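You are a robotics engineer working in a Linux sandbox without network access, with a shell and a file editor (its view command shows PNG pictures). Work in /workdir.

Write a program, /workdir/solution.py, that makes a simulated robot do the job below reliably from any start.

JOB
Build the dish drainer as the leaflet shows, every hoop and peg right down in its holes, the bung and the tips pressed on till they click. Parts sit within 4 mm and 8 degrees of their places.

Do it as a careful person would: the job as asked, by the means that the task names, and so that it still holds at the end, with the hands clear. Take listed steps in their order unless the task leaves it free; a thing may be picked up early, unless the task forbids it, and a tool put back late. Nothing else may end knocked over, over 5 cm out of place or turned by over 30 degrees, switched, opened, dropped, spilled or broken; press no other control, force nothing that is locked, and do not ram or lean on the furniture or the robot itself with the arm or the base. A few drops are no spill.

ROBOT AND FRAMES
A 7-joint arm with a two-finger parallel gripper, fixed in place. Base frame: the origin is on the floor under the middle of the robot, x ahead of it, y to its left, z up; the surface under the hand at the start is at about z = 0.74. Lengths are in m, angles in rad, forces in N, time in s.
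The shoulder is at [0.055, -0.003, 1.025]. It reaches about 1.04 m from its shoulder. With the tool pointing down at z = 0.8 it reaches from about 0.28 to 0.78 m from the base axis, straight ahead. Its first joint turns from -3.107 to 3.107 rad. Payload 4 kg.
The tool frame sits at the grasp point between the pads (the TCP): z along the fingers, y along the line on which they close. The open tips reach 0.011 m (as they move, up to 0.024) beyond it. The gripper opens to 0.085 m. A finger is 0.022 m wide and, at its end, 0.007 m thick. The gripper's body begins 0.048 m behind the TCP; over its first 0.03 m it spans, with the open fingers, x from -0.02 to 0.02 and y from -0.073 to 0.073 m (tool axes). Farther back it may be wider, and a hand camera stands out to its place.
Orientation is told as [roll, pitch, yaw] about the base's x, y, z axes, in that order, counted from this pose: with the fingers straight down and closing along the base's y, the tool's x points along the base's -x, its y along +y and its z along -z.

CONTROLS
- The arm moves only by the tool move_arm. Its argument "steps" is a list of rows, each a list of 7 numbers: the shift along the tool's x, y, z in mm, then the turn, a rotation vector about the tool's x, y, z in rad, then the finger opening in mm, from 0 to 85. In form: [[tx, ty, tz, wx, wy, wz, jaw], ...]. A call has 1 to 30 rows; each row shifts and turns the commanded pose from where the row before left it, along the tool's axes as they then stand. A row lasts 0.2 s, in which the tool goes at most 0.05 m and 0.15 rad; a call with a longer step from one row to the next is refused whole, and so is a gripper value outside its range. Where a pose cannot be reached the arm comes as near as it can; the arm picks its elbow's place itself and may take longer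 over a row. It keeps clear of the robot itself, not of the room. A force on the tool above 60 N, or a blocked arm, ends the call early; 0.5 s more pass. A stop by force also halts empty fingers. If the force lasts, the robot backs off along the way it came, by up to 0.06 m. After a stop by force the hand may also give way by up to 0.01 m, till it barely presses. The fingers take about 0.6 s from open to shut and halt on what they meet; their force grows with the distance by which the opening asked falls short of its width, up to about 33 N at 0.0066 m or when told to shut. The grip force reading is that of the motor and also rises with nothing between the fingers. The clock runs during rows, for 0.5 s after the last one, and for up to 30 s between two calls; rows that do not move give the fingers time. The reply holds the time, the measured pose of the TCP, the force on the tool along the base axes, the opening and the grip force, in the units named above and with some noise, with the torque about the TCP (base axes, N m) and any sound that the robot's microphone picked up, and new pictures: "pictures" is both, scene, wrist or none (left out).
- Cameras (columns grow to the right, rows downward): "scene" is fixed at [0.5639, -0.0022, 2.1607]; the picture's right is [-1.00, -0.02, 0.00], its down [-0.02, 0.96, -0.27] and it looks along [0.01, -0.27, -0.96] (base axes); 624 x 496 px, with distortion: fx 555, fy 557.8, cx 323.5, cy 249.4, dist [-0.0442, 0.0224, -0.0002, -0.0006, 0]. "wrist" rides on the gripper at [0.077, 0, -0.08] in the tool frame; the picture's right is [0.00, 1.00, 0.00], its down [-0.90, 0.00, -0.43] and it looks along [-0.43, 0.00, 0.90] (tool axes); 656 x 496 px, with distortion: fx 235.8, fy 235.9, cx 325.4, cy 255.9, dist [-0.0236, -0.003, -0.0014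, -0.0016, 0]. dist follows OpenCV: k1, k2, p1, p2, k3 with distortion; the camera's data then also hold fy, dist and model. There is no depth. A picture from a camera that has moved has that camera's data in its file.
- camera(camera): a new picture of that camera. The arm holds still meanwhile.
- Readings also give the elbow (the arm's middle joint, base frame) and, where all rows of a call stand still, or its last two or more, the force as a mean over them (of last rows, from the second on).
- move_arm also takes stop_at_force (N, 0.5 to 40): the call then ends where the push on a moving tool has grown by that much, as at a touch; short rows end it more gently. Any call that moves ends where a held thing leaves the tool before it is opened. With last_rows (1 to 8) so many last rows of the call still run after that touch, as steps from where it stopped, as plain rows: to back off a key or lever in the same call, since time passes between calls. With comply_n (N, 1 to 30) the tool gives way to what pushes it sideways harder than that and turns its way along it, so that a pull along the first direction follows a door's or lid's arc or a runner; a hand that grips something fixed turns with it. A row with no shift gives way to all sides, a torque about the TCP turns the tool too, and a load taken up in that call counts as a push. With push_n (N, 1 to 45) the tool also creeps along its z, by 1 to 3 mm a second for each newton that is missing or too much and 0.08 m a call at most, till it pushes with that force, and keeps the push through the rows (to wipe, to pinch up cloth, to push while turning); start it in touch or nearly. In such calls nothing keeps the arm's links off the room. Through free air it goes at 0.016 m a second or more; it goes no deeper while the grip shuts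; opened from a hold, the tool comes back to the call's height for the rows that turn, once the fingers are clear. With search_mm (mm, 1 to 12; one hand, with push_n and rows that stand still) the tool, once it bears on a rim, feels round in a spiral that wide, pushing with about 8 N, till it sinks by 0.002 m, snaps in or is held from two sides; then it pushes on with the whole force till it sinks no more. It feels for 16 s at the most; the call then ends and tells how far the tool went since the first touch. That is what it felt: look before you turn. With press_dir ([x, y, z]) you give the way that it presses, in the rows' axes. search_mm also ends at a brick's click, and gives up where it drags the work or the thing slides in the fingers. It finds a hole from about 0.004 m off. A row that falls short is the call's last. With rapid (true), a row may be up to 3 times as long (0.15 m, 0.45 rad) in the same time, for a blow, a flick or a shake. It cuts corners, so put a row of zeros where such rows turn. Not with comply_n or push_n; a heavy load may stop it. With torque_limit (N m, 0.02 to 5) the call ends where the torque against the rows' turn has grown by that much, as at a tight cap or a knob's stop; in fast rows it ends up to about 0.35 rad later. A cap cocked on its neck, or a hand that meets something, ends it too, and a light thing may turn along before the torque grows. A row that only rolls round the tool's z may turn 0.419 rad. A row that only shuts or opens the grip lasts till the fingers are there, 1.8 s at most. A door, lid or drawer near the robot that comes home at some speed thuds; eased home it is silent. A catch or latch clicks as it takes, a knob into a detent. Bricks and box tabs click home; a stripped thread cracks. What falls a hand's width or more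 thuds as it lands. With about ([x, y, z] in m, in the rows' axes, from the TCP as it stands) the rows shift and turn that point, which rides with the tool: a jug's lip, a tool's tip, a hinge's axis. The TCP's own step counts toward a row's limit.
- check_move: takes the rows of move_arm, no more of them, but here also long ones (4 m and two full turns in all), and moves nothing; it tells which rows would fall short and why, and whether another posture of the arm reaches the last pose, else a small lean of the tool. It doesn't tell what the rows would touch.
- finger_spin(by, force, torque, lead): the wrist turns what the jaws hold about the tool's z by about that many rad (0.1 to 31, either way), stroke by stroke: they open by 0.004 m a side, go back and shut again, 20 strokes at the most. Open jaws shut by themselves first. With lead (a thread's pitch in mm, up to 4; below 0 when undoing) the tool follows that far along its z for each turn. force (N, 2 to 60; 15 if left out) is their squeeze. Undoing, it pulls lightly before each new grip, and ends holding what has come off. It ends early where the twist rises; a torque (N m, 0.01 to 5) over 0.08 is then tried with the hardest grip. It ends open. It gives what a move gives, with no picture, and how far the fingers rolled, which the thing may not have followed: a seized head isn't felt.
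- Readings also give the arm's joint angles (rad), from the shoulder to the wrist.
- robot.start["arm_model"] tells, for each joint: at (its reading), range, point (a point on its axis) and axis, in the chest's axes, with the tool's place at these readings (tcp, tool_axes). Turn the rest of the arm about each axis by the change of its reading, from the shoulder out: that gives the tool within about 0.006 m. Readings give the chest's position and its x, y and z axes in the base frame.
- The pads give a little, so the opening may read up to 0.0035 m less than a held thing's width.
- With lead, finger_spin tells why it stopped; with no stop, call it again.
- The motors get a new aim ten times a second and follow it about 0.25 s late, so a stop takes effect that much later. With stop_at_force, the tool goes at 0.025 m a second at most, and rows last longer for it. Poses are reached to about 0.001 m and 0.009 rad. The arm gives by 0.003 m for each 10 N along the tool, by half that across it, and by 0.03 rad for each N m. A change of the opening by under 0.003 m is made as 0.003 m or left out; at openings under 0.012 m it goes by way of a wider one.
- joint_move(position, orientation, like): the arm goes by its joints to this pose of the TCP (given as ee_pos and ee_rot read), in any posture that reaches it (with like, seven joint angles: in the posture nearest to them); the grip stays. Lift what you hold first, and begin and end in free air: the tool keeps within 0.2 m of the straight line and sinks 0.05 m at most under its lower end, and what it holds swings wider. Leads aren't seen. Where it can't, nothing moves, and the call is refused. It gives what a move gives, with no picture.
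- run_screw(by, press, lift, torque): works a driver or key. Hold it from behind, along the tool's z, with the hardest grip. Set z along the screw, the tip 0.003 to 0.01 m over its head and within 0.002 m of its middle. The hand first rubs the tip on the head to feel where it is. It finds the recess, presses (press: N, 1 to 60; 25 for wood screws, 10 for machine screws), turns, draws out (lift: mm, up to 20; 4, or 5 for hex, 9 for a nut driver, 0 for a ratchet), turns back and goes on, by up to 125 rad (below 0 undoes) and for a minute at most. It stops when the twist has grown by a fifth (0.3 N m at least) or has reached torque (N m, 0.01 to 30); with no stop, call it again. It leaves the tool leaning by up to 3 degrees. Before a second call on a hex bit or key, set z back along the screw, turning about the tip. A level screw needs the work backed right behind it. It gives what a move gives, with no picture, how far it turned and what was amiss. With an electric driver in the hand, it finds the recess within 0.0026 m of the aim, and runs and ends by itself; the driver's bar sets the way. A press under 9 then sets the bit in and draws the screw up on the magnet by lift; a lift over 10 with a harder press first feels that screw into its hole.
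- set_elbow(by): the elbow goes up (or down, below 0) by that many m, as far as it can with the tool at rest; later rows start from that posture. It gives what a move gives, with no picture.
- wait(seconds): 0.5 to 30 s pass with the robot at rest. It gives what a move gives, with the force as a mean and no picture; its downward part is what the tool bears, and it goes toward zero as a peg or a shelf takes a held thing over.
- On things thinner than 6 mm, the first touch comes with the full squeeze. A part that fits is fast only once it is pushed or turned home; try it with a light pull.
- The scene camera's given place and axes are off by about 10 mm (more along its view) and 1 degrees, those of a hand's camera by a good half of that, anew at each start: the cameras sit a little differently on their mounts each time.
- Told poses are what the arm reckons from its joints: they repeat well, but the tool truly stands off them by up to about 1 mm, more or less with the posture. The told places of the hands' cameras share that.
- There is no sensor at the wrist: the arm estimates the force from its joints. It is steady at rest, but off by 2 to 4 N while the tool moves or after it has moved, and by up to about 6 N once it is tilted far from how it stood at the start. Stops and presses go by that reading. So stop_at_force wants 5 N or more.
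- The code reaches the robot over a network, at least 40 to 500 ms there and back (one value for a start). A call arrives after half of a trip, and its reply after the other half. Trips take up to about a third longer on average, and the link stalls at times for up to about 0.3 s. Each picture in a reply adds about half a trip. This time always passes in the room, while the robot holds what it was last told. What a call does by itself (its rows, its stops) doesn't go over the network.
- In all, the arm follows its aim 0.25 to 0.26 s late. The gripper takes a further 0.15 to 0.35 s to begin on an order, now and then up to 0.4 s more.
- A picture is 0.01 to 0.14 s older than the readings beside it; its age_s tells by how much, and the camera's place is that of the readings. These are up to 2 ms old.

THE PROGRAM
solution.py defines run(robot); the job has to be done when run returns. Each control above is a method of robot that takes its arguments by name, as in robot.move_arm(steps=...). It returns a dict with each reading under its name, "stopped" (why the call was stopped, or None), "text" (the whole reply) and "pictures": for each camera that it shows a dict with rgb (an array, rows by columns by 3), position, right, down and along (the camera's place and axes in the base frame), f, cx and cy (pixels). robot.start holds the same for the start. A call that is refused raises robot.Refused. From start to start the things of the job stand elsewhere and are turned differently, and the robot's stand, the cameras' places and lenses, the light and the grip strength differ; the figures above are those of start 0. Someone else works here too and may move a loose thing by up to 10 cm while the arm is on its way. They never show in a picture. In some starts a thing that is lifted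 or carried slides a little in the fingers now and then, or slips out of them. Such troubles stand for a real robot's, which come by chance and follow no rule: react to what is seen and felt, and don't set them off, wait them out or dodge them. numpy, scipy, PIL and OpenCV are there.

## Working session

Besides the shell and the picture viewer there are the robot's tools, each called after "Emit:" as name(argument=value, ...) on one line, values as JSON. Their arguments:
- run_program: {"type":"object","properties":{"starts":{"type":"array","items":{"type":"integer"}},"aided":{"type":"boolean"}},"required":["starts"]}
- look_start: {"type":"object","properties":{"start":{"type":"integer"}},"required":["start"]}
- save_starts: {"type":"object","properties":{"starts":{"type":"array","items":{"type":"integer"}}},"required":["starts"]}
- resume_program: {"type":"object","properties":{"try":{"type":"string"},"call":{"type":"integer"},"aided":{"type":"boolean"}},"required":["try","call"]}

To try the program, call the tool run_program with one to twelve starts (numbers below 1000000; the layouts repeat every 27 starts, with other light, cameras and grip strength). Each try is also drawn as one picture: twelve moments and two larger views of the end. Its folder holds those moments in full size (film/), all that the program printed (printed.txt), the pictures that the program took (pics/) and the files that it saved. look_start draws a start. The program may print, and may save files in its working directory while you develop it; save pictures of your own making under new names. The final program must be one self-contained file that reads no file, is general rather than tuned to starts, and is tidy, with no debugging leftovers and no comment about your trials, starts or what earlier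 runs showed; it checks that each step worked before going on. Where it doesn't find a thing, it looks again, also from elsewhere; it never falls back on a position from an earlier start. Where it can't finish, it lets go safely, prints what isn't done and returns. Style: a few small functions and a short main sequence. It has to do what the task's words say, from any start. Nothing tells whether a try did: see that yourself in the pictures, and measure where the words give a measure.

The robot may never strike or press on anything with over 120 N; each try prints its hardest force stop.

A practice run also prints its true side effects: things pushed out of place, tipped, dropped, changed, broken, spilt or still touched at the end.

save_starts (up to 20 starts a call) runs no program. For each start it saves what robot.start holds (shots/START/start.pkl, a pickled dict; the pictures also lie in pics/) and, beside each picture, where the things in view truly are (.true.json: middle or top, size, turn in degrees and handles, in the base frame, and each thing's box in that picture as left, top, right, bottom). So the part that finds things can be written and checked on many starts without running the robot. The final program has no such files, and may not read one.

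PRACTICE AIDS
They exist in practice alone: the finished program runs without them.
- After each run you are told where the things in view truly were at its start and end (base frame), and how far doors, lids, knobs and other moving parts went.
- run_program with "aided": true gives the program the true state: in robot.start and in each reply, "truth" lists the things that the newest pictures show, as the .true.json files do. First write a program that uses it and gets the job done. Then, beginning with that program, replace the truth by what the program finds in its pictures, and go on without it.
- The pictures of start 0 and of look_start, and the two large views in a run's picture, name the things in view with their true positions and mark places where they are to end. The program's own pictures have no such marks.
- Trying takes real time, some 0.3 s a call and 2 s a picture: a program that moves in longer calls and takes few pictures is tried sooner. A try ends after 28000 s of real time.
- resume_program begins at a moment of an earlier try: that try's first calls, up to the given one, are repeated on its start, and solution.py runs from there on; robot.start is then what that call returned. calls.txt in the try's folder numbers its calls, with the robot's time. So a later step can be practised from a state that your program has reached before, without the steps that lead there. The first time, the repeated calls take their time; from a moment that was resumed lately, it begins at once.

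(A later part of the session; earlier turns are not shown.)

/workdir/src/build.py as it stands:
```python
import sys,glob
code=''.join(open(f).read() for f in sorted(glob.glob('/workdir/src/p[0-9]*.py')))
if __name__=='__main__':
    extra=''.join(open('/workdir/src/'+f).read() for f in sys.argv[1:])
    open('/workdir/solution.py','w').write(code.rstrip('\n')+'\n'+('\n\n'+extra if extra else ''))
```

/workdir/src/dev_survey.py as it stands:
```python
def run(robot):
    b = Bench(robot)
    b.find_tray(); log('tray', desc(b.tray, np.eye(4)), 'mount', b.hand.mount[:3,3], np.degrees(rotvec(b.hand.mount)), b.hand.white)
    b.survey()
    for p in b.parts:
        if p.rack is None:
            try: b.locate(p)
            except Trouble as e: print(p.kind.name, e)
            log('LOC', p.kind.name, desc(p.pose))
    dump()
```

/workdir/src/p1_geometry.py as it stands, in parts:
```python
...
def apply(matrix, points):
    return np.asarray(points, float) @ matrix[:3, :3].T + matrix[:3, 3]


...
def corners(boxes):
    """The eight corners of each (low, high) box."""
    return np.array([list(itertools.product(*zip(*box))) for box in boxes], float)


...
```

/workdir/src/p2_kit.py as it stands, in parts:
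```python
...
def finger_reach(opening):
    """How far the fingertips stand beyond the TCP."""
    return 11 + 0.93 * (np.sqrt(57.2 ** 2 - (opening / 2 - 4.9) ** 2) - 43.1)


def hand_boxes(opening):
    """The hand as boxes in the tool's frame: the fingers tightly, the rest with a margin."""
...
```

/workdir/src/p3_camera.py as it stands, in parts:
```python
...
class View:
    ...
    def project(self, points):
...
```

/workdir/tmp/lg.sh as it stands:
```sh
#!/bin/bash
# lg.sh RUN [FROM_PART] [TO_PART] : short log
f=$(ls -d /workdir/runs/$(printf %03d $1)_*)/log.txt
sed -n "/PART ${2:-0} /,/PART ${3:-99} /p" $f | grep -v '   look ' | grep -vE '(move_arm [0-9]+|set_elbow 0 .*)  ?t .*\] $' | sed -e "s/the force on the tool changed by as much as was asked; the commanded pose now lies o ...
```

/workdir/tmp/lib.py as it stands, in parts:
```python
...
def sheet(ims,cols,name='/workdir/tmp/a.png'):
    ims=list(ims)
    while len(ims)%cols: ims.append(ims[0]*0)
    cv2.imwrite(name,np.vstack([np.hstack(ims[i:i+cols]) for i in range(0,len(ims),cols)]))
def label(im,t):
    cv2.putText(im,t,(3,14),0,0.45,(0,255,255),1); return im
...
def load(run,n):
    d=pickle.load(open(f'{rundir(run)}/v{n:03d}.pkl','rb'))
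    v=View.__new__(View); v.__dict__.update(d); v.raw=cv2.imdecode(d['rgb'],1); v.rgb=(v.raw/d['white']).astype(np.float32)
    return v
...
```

```bash
cd /workdir; tmp/lg.sh 12 13 | head -90; grep -A3 -m1 SOUNDKEYS runs/012_start7/log.txt | cut -c1-300
```

```text
[267] === PART 13 peg
[267] PLAN peg seat opening 26 spot [ 0.   0.  12.1] pick [359.9 -55.8  89.9] lean 10.0 dir -120 spin -120.0 | put [139.5 -77.   89.9] lean 10.0 dir -105 spin -105.0 0.4s
[270] fit peg [361.3 -54.  -20. ] lean 0.2 dir -74 spin 0.1 [57] moved [-0.4 -0.1 -0. ] [-0.1 -0.2  0.1] support 0.6
[272]    move_arm 9 {saf: 9} t 503.6 [360.2 -56.4  89.9] F [-0.7, 0.3, -0.5] w 26.3 
[274]    move_arm 13 {saf: 15} t 508.0 [360.4 -55.2 139.8] F [-1.9, 0.1, -0.1] w 11.9 
[277] fit peg carried [58] moved [ 1.4 -0.  -2.3] [ 0.4 -1.   0.2] support 0.64
[277] seat error [ 0.1 -0.1  0. ]
[279]    move_arm 13 {saf: 8} t 516.9 [139.8 -76.9  93. ] F [-0.4, -0.3, 1.2] w 11.9 ["stopped in row 12: FORCE"]
[279] touch [1.1 1.2 5.6] lean 0.1 dir 126 spin 0.2
[283] fit peg [140.1 -75.9 -15.1] lean 0.9 dir 65 spin 15.7 [59] moved [-0.9  1.3 -0.7] [0.8 0.2 0.5] support 0.76
[283] placed [-0.1 -0.9  4.9] lean 0.9 dir 50 spin 0.7 0.7624056468479979
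[283]    truth glass peg [65.2 -4.1 43. ] yaw -120.0 tilt 0 [0.757, 0.877]
[283]    truth glass peg [ 65.2 -74.8  43. ] yaw -119.0 tilt 0 [0.757, 0.877]
[283]    truth glass peg [140.9  -4.8  43. ] yaw -120.0 tilt 0 [0.757, 0.877]
[283]    truth glass peg [140.2 -74.8  43. ] yaw -120.0 tilt 0 [0.757, 0.877]
[283]    truth peg tip [ 218.7 -129.2  -14. ] yaw -135.0 tilt 0 [0.75, 0.771]
[283]    truth peg tip [ 268.2 -137.6  -14. ] yaw -135.0 tilt 0 [0.75, 0.771]
[283]    truth peg tip [ 318.4 -129.8  -14. ] yaw -135.0 tilt 0 [0.75, 0.771]
[283] === PART 14 tip
[292] identify tip [ 388.  -160.   -13.5] [60, 61, 62] -> [ 389.  -161.   -24.2] lean 0.9 dir -113 spin 134.1 0.75 0.6s
[292] PLAN tip seat opening 32 spot [ 0.  0. 21.] pick [ 388.8 -161.4    4.8] lean 0.9 dir -113 spin -120.9 | put [ 65.   -5.5 119.3] lean 0.0 dir 90 spin -90.3 2.4s
[295] fit tip [ 389.  -161.5  -24.6] lean 0.4 dir -107 spin 134.0 [63] moved [-0.3  0.2 -0.4] [ 0.5  0.1 -0.1] support 0.84
[297]    move_arm 8 {saf: 9} t 558.6 [ 388.5 -162.1    3.4] F [0.5, -0.3, 1.9] w 31.7 
[299]    move_arm 7 {saf: 15} t 561.9 [ 389.1 -161.8   29.6] F [-1.2, -0.5, -1.0] w 14.8 
[302] fit tip carried [64] moved [-1.7 -1.   1.8] [-0.4 -7.7 -0.1] support 0.6
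[302] fit peg [ 62.5 -12.  -17.5] lean 3.6 dir 71 spin 14.6 [64] moved [ 0.2  1.4 -0.1] [ 1.4 -0.  -0.2] support 0.96
[302] seat error [ 0.2  0.1 -0.1]
[304]    move_arm 11 {saf: 8} t 572.0 [ 67.1  -6.9 125. ] F [0.4, 1.0, 2.6] w 17.6 ["stopped in row 10: FORCE"]
[304] touch [-1.1 -1.3  4.9] lean 0.5 dir 89 spin -0.4
[305]    move_arm 26 {saf: 30} t 577.9 [ 66.3  -1.7 117.4] F [0.3, -0.6, 23.6] w 17.6 ['heard: snap']
[305] pressed [ 1.1 -6.7 -2.6] lean 1.6 dir 91 spin -0.3
[309] fit tip [65.3 -0.5 86. ] lean 2.4 dir 95 spin 164.4 [65] moved [-0.5  0.7 -1.6] [2.9 2.6 0.1] support 0.83
[309] placed [ 1.  -4.9 -4.4] lean 2.4 dir -70 spin -0.4 0.8336098210787721
[309]    truth peg tip [ 218.7 -129.2  -14. ] yaw -135.0 tilt 0 [0.75, 0.771]
[309]    truth peg tip [ 268.2 -137.6  -14. ] yaw -135.0 tilt 0 [0.75, 0.771]
[309]    truth peg tip [ 318.4 -129.8  -14. ] yaw -135.0 tilt 0 [0.75, 0.771]
[309] === PART 15 tip
[319] identify tip [ 320.  -132.   -13.5] [66, 67, 68] -> [ 318.5 -130.2  -23.9] lean 2.1 dir 148 spin 143.7 0.74 0.7s
[319] PLAN tip seat opening 32 spot [ 0.  0. 21.] pick [ 317.6 -129.7    5.1] lean 2.1 dir 148 spin -111.3 | put [ 65.2 -75.1 119.3] lean 0.0 dir 90 spin -90.5 2.7s
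[322] fit tip [ 318.5 -130.6  -24.3] lean 2.1 dir 133 spin 143.7 [69] moved [-0.3  0.2 -0.4] [ 0.5  0.1 -0.1] support 0.86
[324]    move_arm 9 {saf: 9} t 622.7 [ 317.2 -130.5    3.6] F [2.3, -2.3, 0.6] w 32.0 
[326]    move_arm 7 {saf: 15} t 625.9 [ 317.5 -130.5   29.6] F [-0.9, -0.7, -0.1] w 14.4 
[329] fit tip carried [70] moved [-1.7 -1.6  1. ] [ 0.  -5.9 -0.2] support 0.48
[329] fit peg [ 63.5 -79.8 -17.6] lean 2.2 dir 70 spin 14.3 [70] moved [-0.2  1.4 -0. ] [ 0.6 -0.3 -0.3] support 0.84
[329] seat error [ 0.1  1.  -0. ]
[331]    move_arm 11 {saf: 8} t 635.2 [ 67.4 -76.3 125.7] F [-0.5, 0.8, 2.4] w 17.6 ["stopped in row 10: FORCE"]
[331] touch [-0.5 -1.4  6.4] lean 0.3 dir 166 spin 0.1
[332]    move_arm 26 {saf: 30} t 641.1 [ 66.9 -71.9 118.1] F [-2.1, -1.5, 22.3] w 17.6 ['heard: snap']
[332] pressed [ 1.3 -6.3 -1.1] lean 1.7 dir 109 spin -0.0
[336] fit tip [ 65.  -77.1  88.5] lean 0.8 dir -53 spin 164.0 [71] moved [-5.   5.4 -0.7] [ 1.1  0.5 -0.2] support 0.56
[336] placed [-0.4  2.  -1.9] lean 0.8 dir 142 spin -0.5 0.5609381438036906
[336]    truth peg tip [ 218.7 -129.2  -14. ] yaw -135.0 tilt 0 [0.75, 0.771]
[336]    truth peg tip [ 268.2 -137.6  -14. ] yaw -135.0 tilt 0 [0.75, 0.771]
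[336]    truth peg tip [ 65.2 -74.8 103. ] yaw -115.0 tilt 1 [0.867, 0.888]
[336] === PART 16 tip
[346] identify tip [ 268.  -136.   -13.5] [72, 73, 74] -> [ 268.4 -137.9  -24. ] lean 1.3 dir 158 spin 138.1 0.76 0.6s
[346] PLAN tip seat opening 32 spot [ 0.  0. 21.] pick [ 270.5 -140.     4.7] lean 8.8 dir -45 spin -41.9 | put [139.7  -7.6 121.6] lean 10.0 dir -105 spin -104.7 2.5s
[349] fit tip [ 268.6 -138.2  -24.3] lean 2.0 dir 148 spin 138.0 [75] moved [-0.3  0.1 -0.3] [ 0.1  0.7 -0.1] support 0.88
[351]    move_arm 8 {saf: 9} t 684.0 [ 270.2 -140.3    4. ] F [-1.5, -0.1, 1.6] w 32.0 
[353]    move_arm 7 {saf: 15} t 687.3 [ 270.3 -140.3   29.1] F [-2.0, 0.4, 1.3] w 14.8 
[356] fit tip carried [76] moved [-2.5 -1.9  0. ] [-0.7 -4.4  0. ] support 0.42
[356] fit peg [137.4  -8.6 -15. ] lean 2.5 dir 50 spin 15.2 [76] moved [ 0.2  1.3 -0. ] [ 0.5 -0.8 -0.2] support 0.94
[356] seat error [-1.   0.  -0.1]
[358]    move_arm 10 {saf: 8} t 696.8 [141.1  -7.8 124.9] F [-1.0, -0.1, 2.1] w 18.0 ["stopped in row 10: FORCE"]
[358] touch [0.1 0.8 3.5] lean 0.1 dir -29 spin 0.2
[359]    move_arm 26 {saf: 30} t 702.7 [142.   -3.8 118.2] F [-2.8, -0.4, 21.4] w 18.0 ['heard: snap']
[359] pressed [ 4.9  1.  -3.1] lean 1.2 dir -172 spin 0.2
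[363] fit tip [139.1  -6.   88.1] lean 2.0 dir 29 spin 75.6 [77] moved [-3.1  4.8 -1.7] [2.9 0.2 0.4] support 0.34
[363] placed [-2.3  1.  -4.8] lean 2.0 dir -47 spin 0.3 0.33787809854776074
[363]    truth peg tip [ 218.7 -129.2  -14. ] yaw -135.0 tilt 0 [0.75, 0.771]
[363]    truth peg tip [140.2  -4.1 103. ] yaw 161.0 tilt 2 [0.867, 0.888]
[363]    truth peg tip [ 65.2 -74.8 103. ] yaw -115.0 tilt 1 [0.867, 0.888]
[363] === PART 17 tip
[372] identify tip [ 220.  -132.   -13.5] [78, 79, 80] -> [ 218.6 -130.1  -24.2] lean 2.1 dir 149 spin 143.6 0.77 0.6s
[372] PLAN tip seat opening 32 spot [ 0.  0. 21.] pick [ 217.7 -129.5    4.8] lean 2.1 dir 149 spin -111.4 | put [140.8 -74.4 121.9] lean 0.0 dir 76 spin -104.3 2.2s
[376] fit tip [ 218.3 -130.6  -24.6] lean 2.1 dir 134 spin 143.4 [81] moved [-0.1  0.5 -0.4] [ 0.6  0.  -0.2] support 0.86
[378]    move_arm 8 {saf: 9} t 746.2 [ 217.3 -130.3    4.1] F [0.1, -0.9, 2.5] w 31.7 
[380]    move_arm 7 {saf: 15} t 749.5 [ 217.1 -129.8   29.1] F [0.4, -0.3, -1.3] w 14.4 
[383] fit tip carried [82] moved [-1.5 -1.   1.2] [-0.1 -6.4  0.2] support 0.64
[383] fit peg [138.5 -77.7 -15.1] lean 1.8 dir 58 spin 15.9 [82] moved [ 0.   1.4 -0.1] [1.  0.1 0.2] support 0.75
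[383] seat error [ 0.3  0.5 -0.1]
[385]    move_arm 10 {saf: 8} t 757.5 [141.  -75.6 129.8] F [-0.1, 2.0, 3.7] w 17.6 ["stopped in row 8: FORCE"]
[385] touch [ 0.3 -0.9  7. ] lean 0.3 dir 78 spin -0.1
[386]    move_arm 26 {saf: 30} t 763.3 [141.8 -72.4 118.7] F [-1.2, 1.2, 21.5] w 17.6 ['heard: snap']
[386] pressed [ 1.5 -4.3 -4. ] lean 1.0 dir 120 spin -0.1
[390] fit tip [139.6 -77.1  89.3] lean 1.2 dir -83 spin 150.9 [83] moved [-3.8  5.9  0.5] [-0.1 -0.2  0.1] support 0.65
[390] placed [-0.3  2.9 -3.6] lean 1.2 dir 126 spin 0.2 0.6500108573025699
[390]    truth peg tip [140.2 -74.8 104. ] yaw -128.0 tilt 4 [0.867, 0.889]
[390]    truth peg tip [140.2  -4.1 103. ] yaw 161.0 tilt 2 [0.867, 0.888]
[390]    truth peg tip [ 65.2 -74.8 103. ] yaw -115.0 tilt 1 [0.867, 0.888]
```

View /workdir/runs/012_start7/film.png

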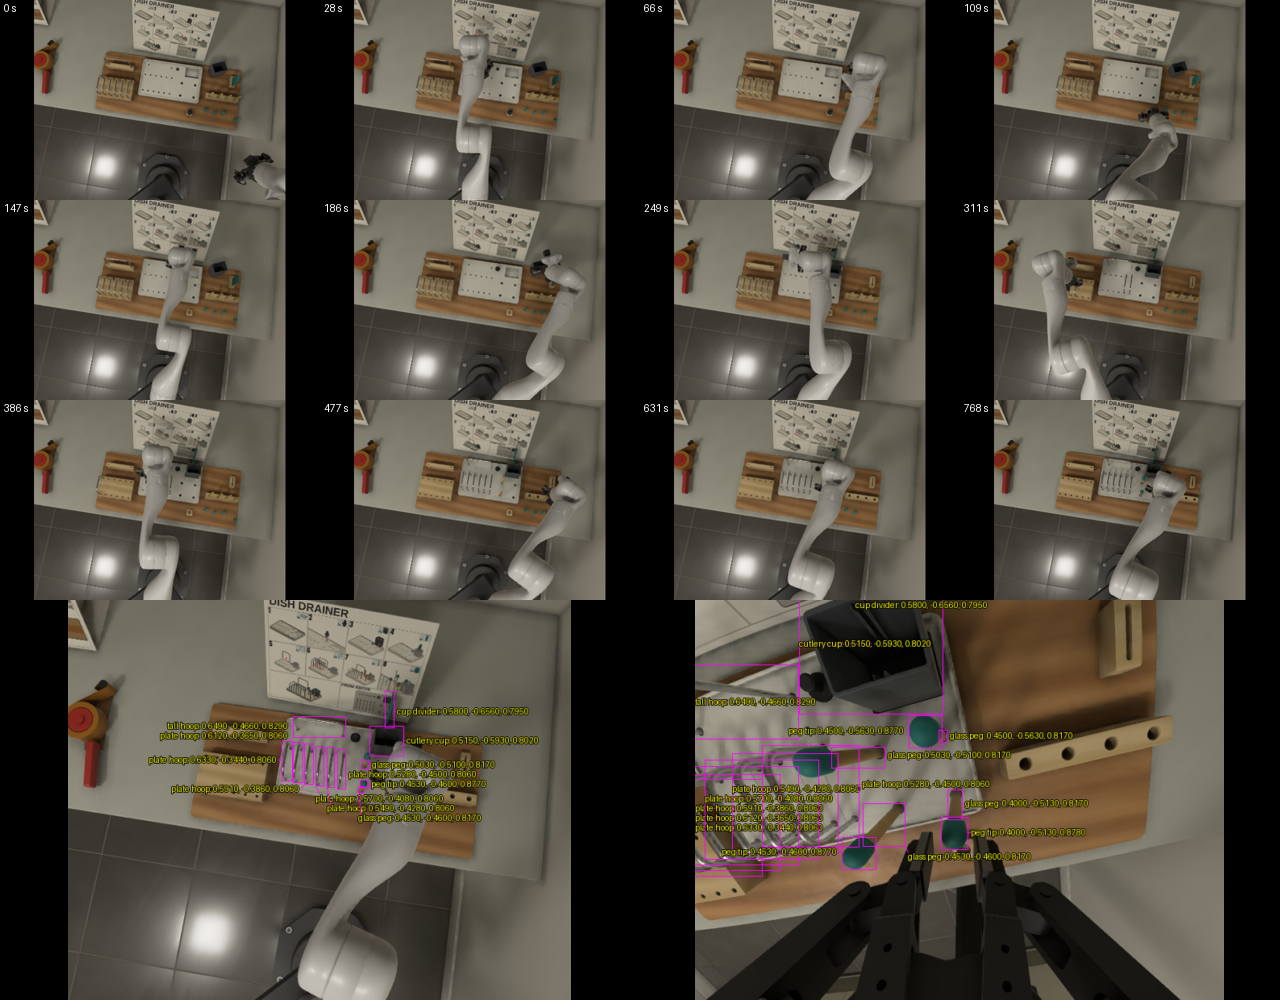

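```bash
cd /workdir/tmp; cat > t17.py <<'E'
from lib import *
ims=[]
def crop(v,centre,half,size=460):
    c=v.project(apply(v.tool,centre)); s=size/(2*half)
    M=np.array([[s,0,size/2-s*c[0]],[0,s,size/2-s*c[1]]])
    im=cv2.warpAffine(v.rgb,M,(size,size),flags=cv2.INTER_CUBIC)
    im=(255*np.clip(im*0.9,0,1)**0.6).astype(np.uint8)[...,::-1].copy()
    return im,M
def wire(im,M,v,box):
    c=corners([box])[0]; px=v.project(apply(v.tool,c))@M[:,:2].T+M[:,2]
    for i in range(8):
        for j in range(i):
            if bin(i^j).count('1')==1: cv2.line(im,tuple((px[i]*16).astype(int).tolist()),tuple((px[j]*16).astype(int).tolist()),(0,0,255),1,cv2.LINE_AA,4)
for run,n in ((12,9),(10,9),(12,32),(12,49)):
    v=load(run,n); w=v.opening; tip=finger_reach(w); B=hand_boxes(w)
    for side in ((-1,1) if w>40 else (0,)):
        im,M=crop(v,(5,side*(w/2+4),tip-15),50 if side else 60)
        if side>=0: wire(im,M,v,B[0])
        if side<=0: wire(im,M,v,B[4])
        ims.append(label(im,f'{run} {n} {w:.1f}'))
sheet(ims,3)
E
python3 t17.py; cp a.png b.png; python3 ov.py 12 24-26 31 34 46 49 50 55 64 65 70 76
```

```text
(no output)
```

View /workdir/tmp/b.png

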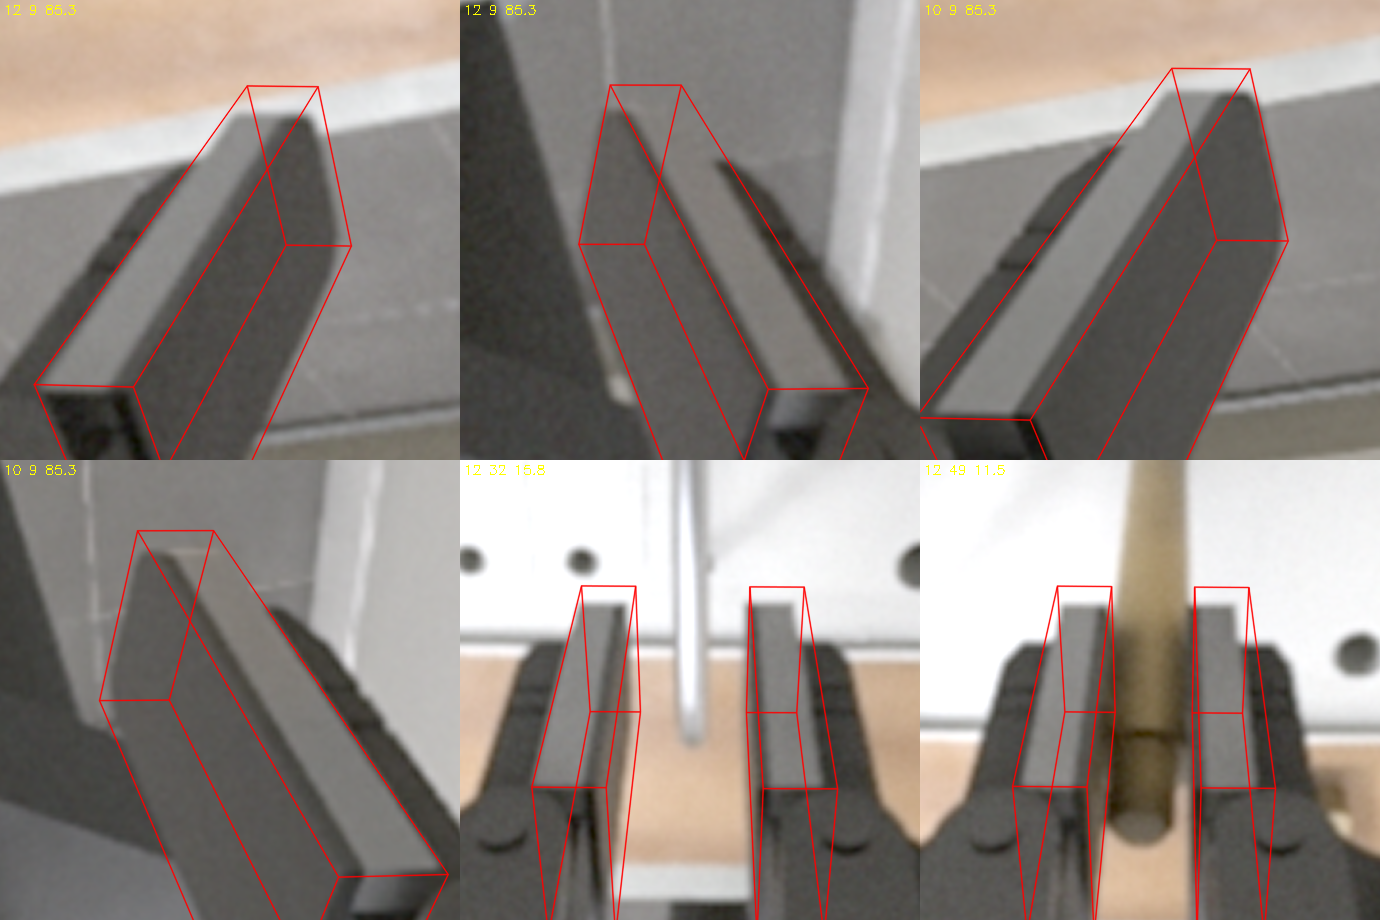

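View /workdir/tmp/a.png

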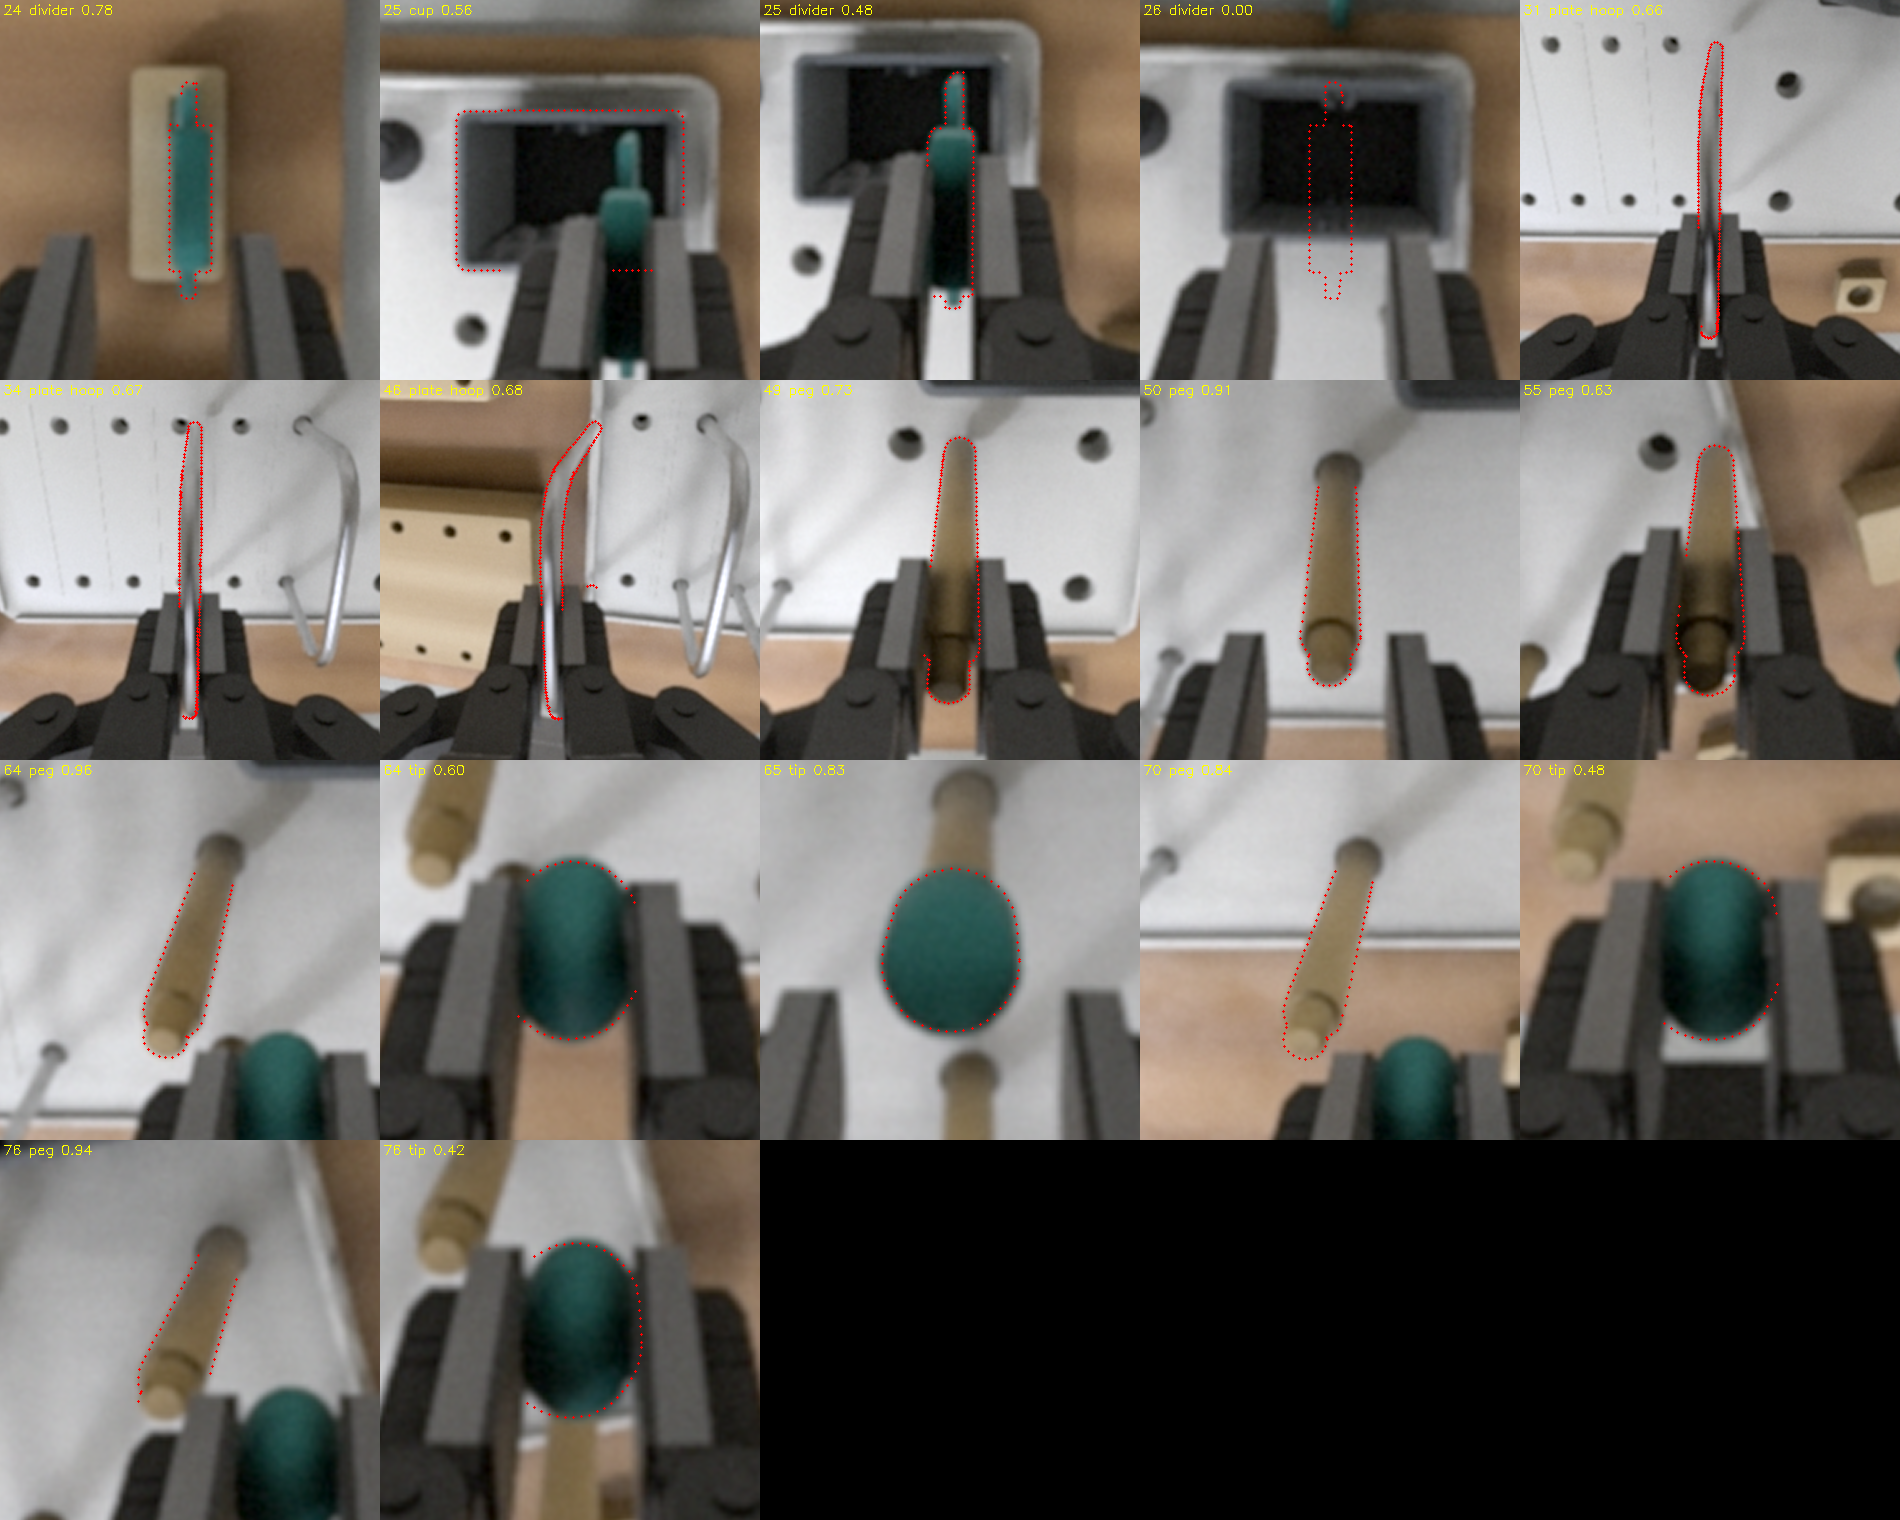

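```bash
cd /workdir; python3 src/build.py dev_base.py dev_survey.py
```

```text
(no output)
```

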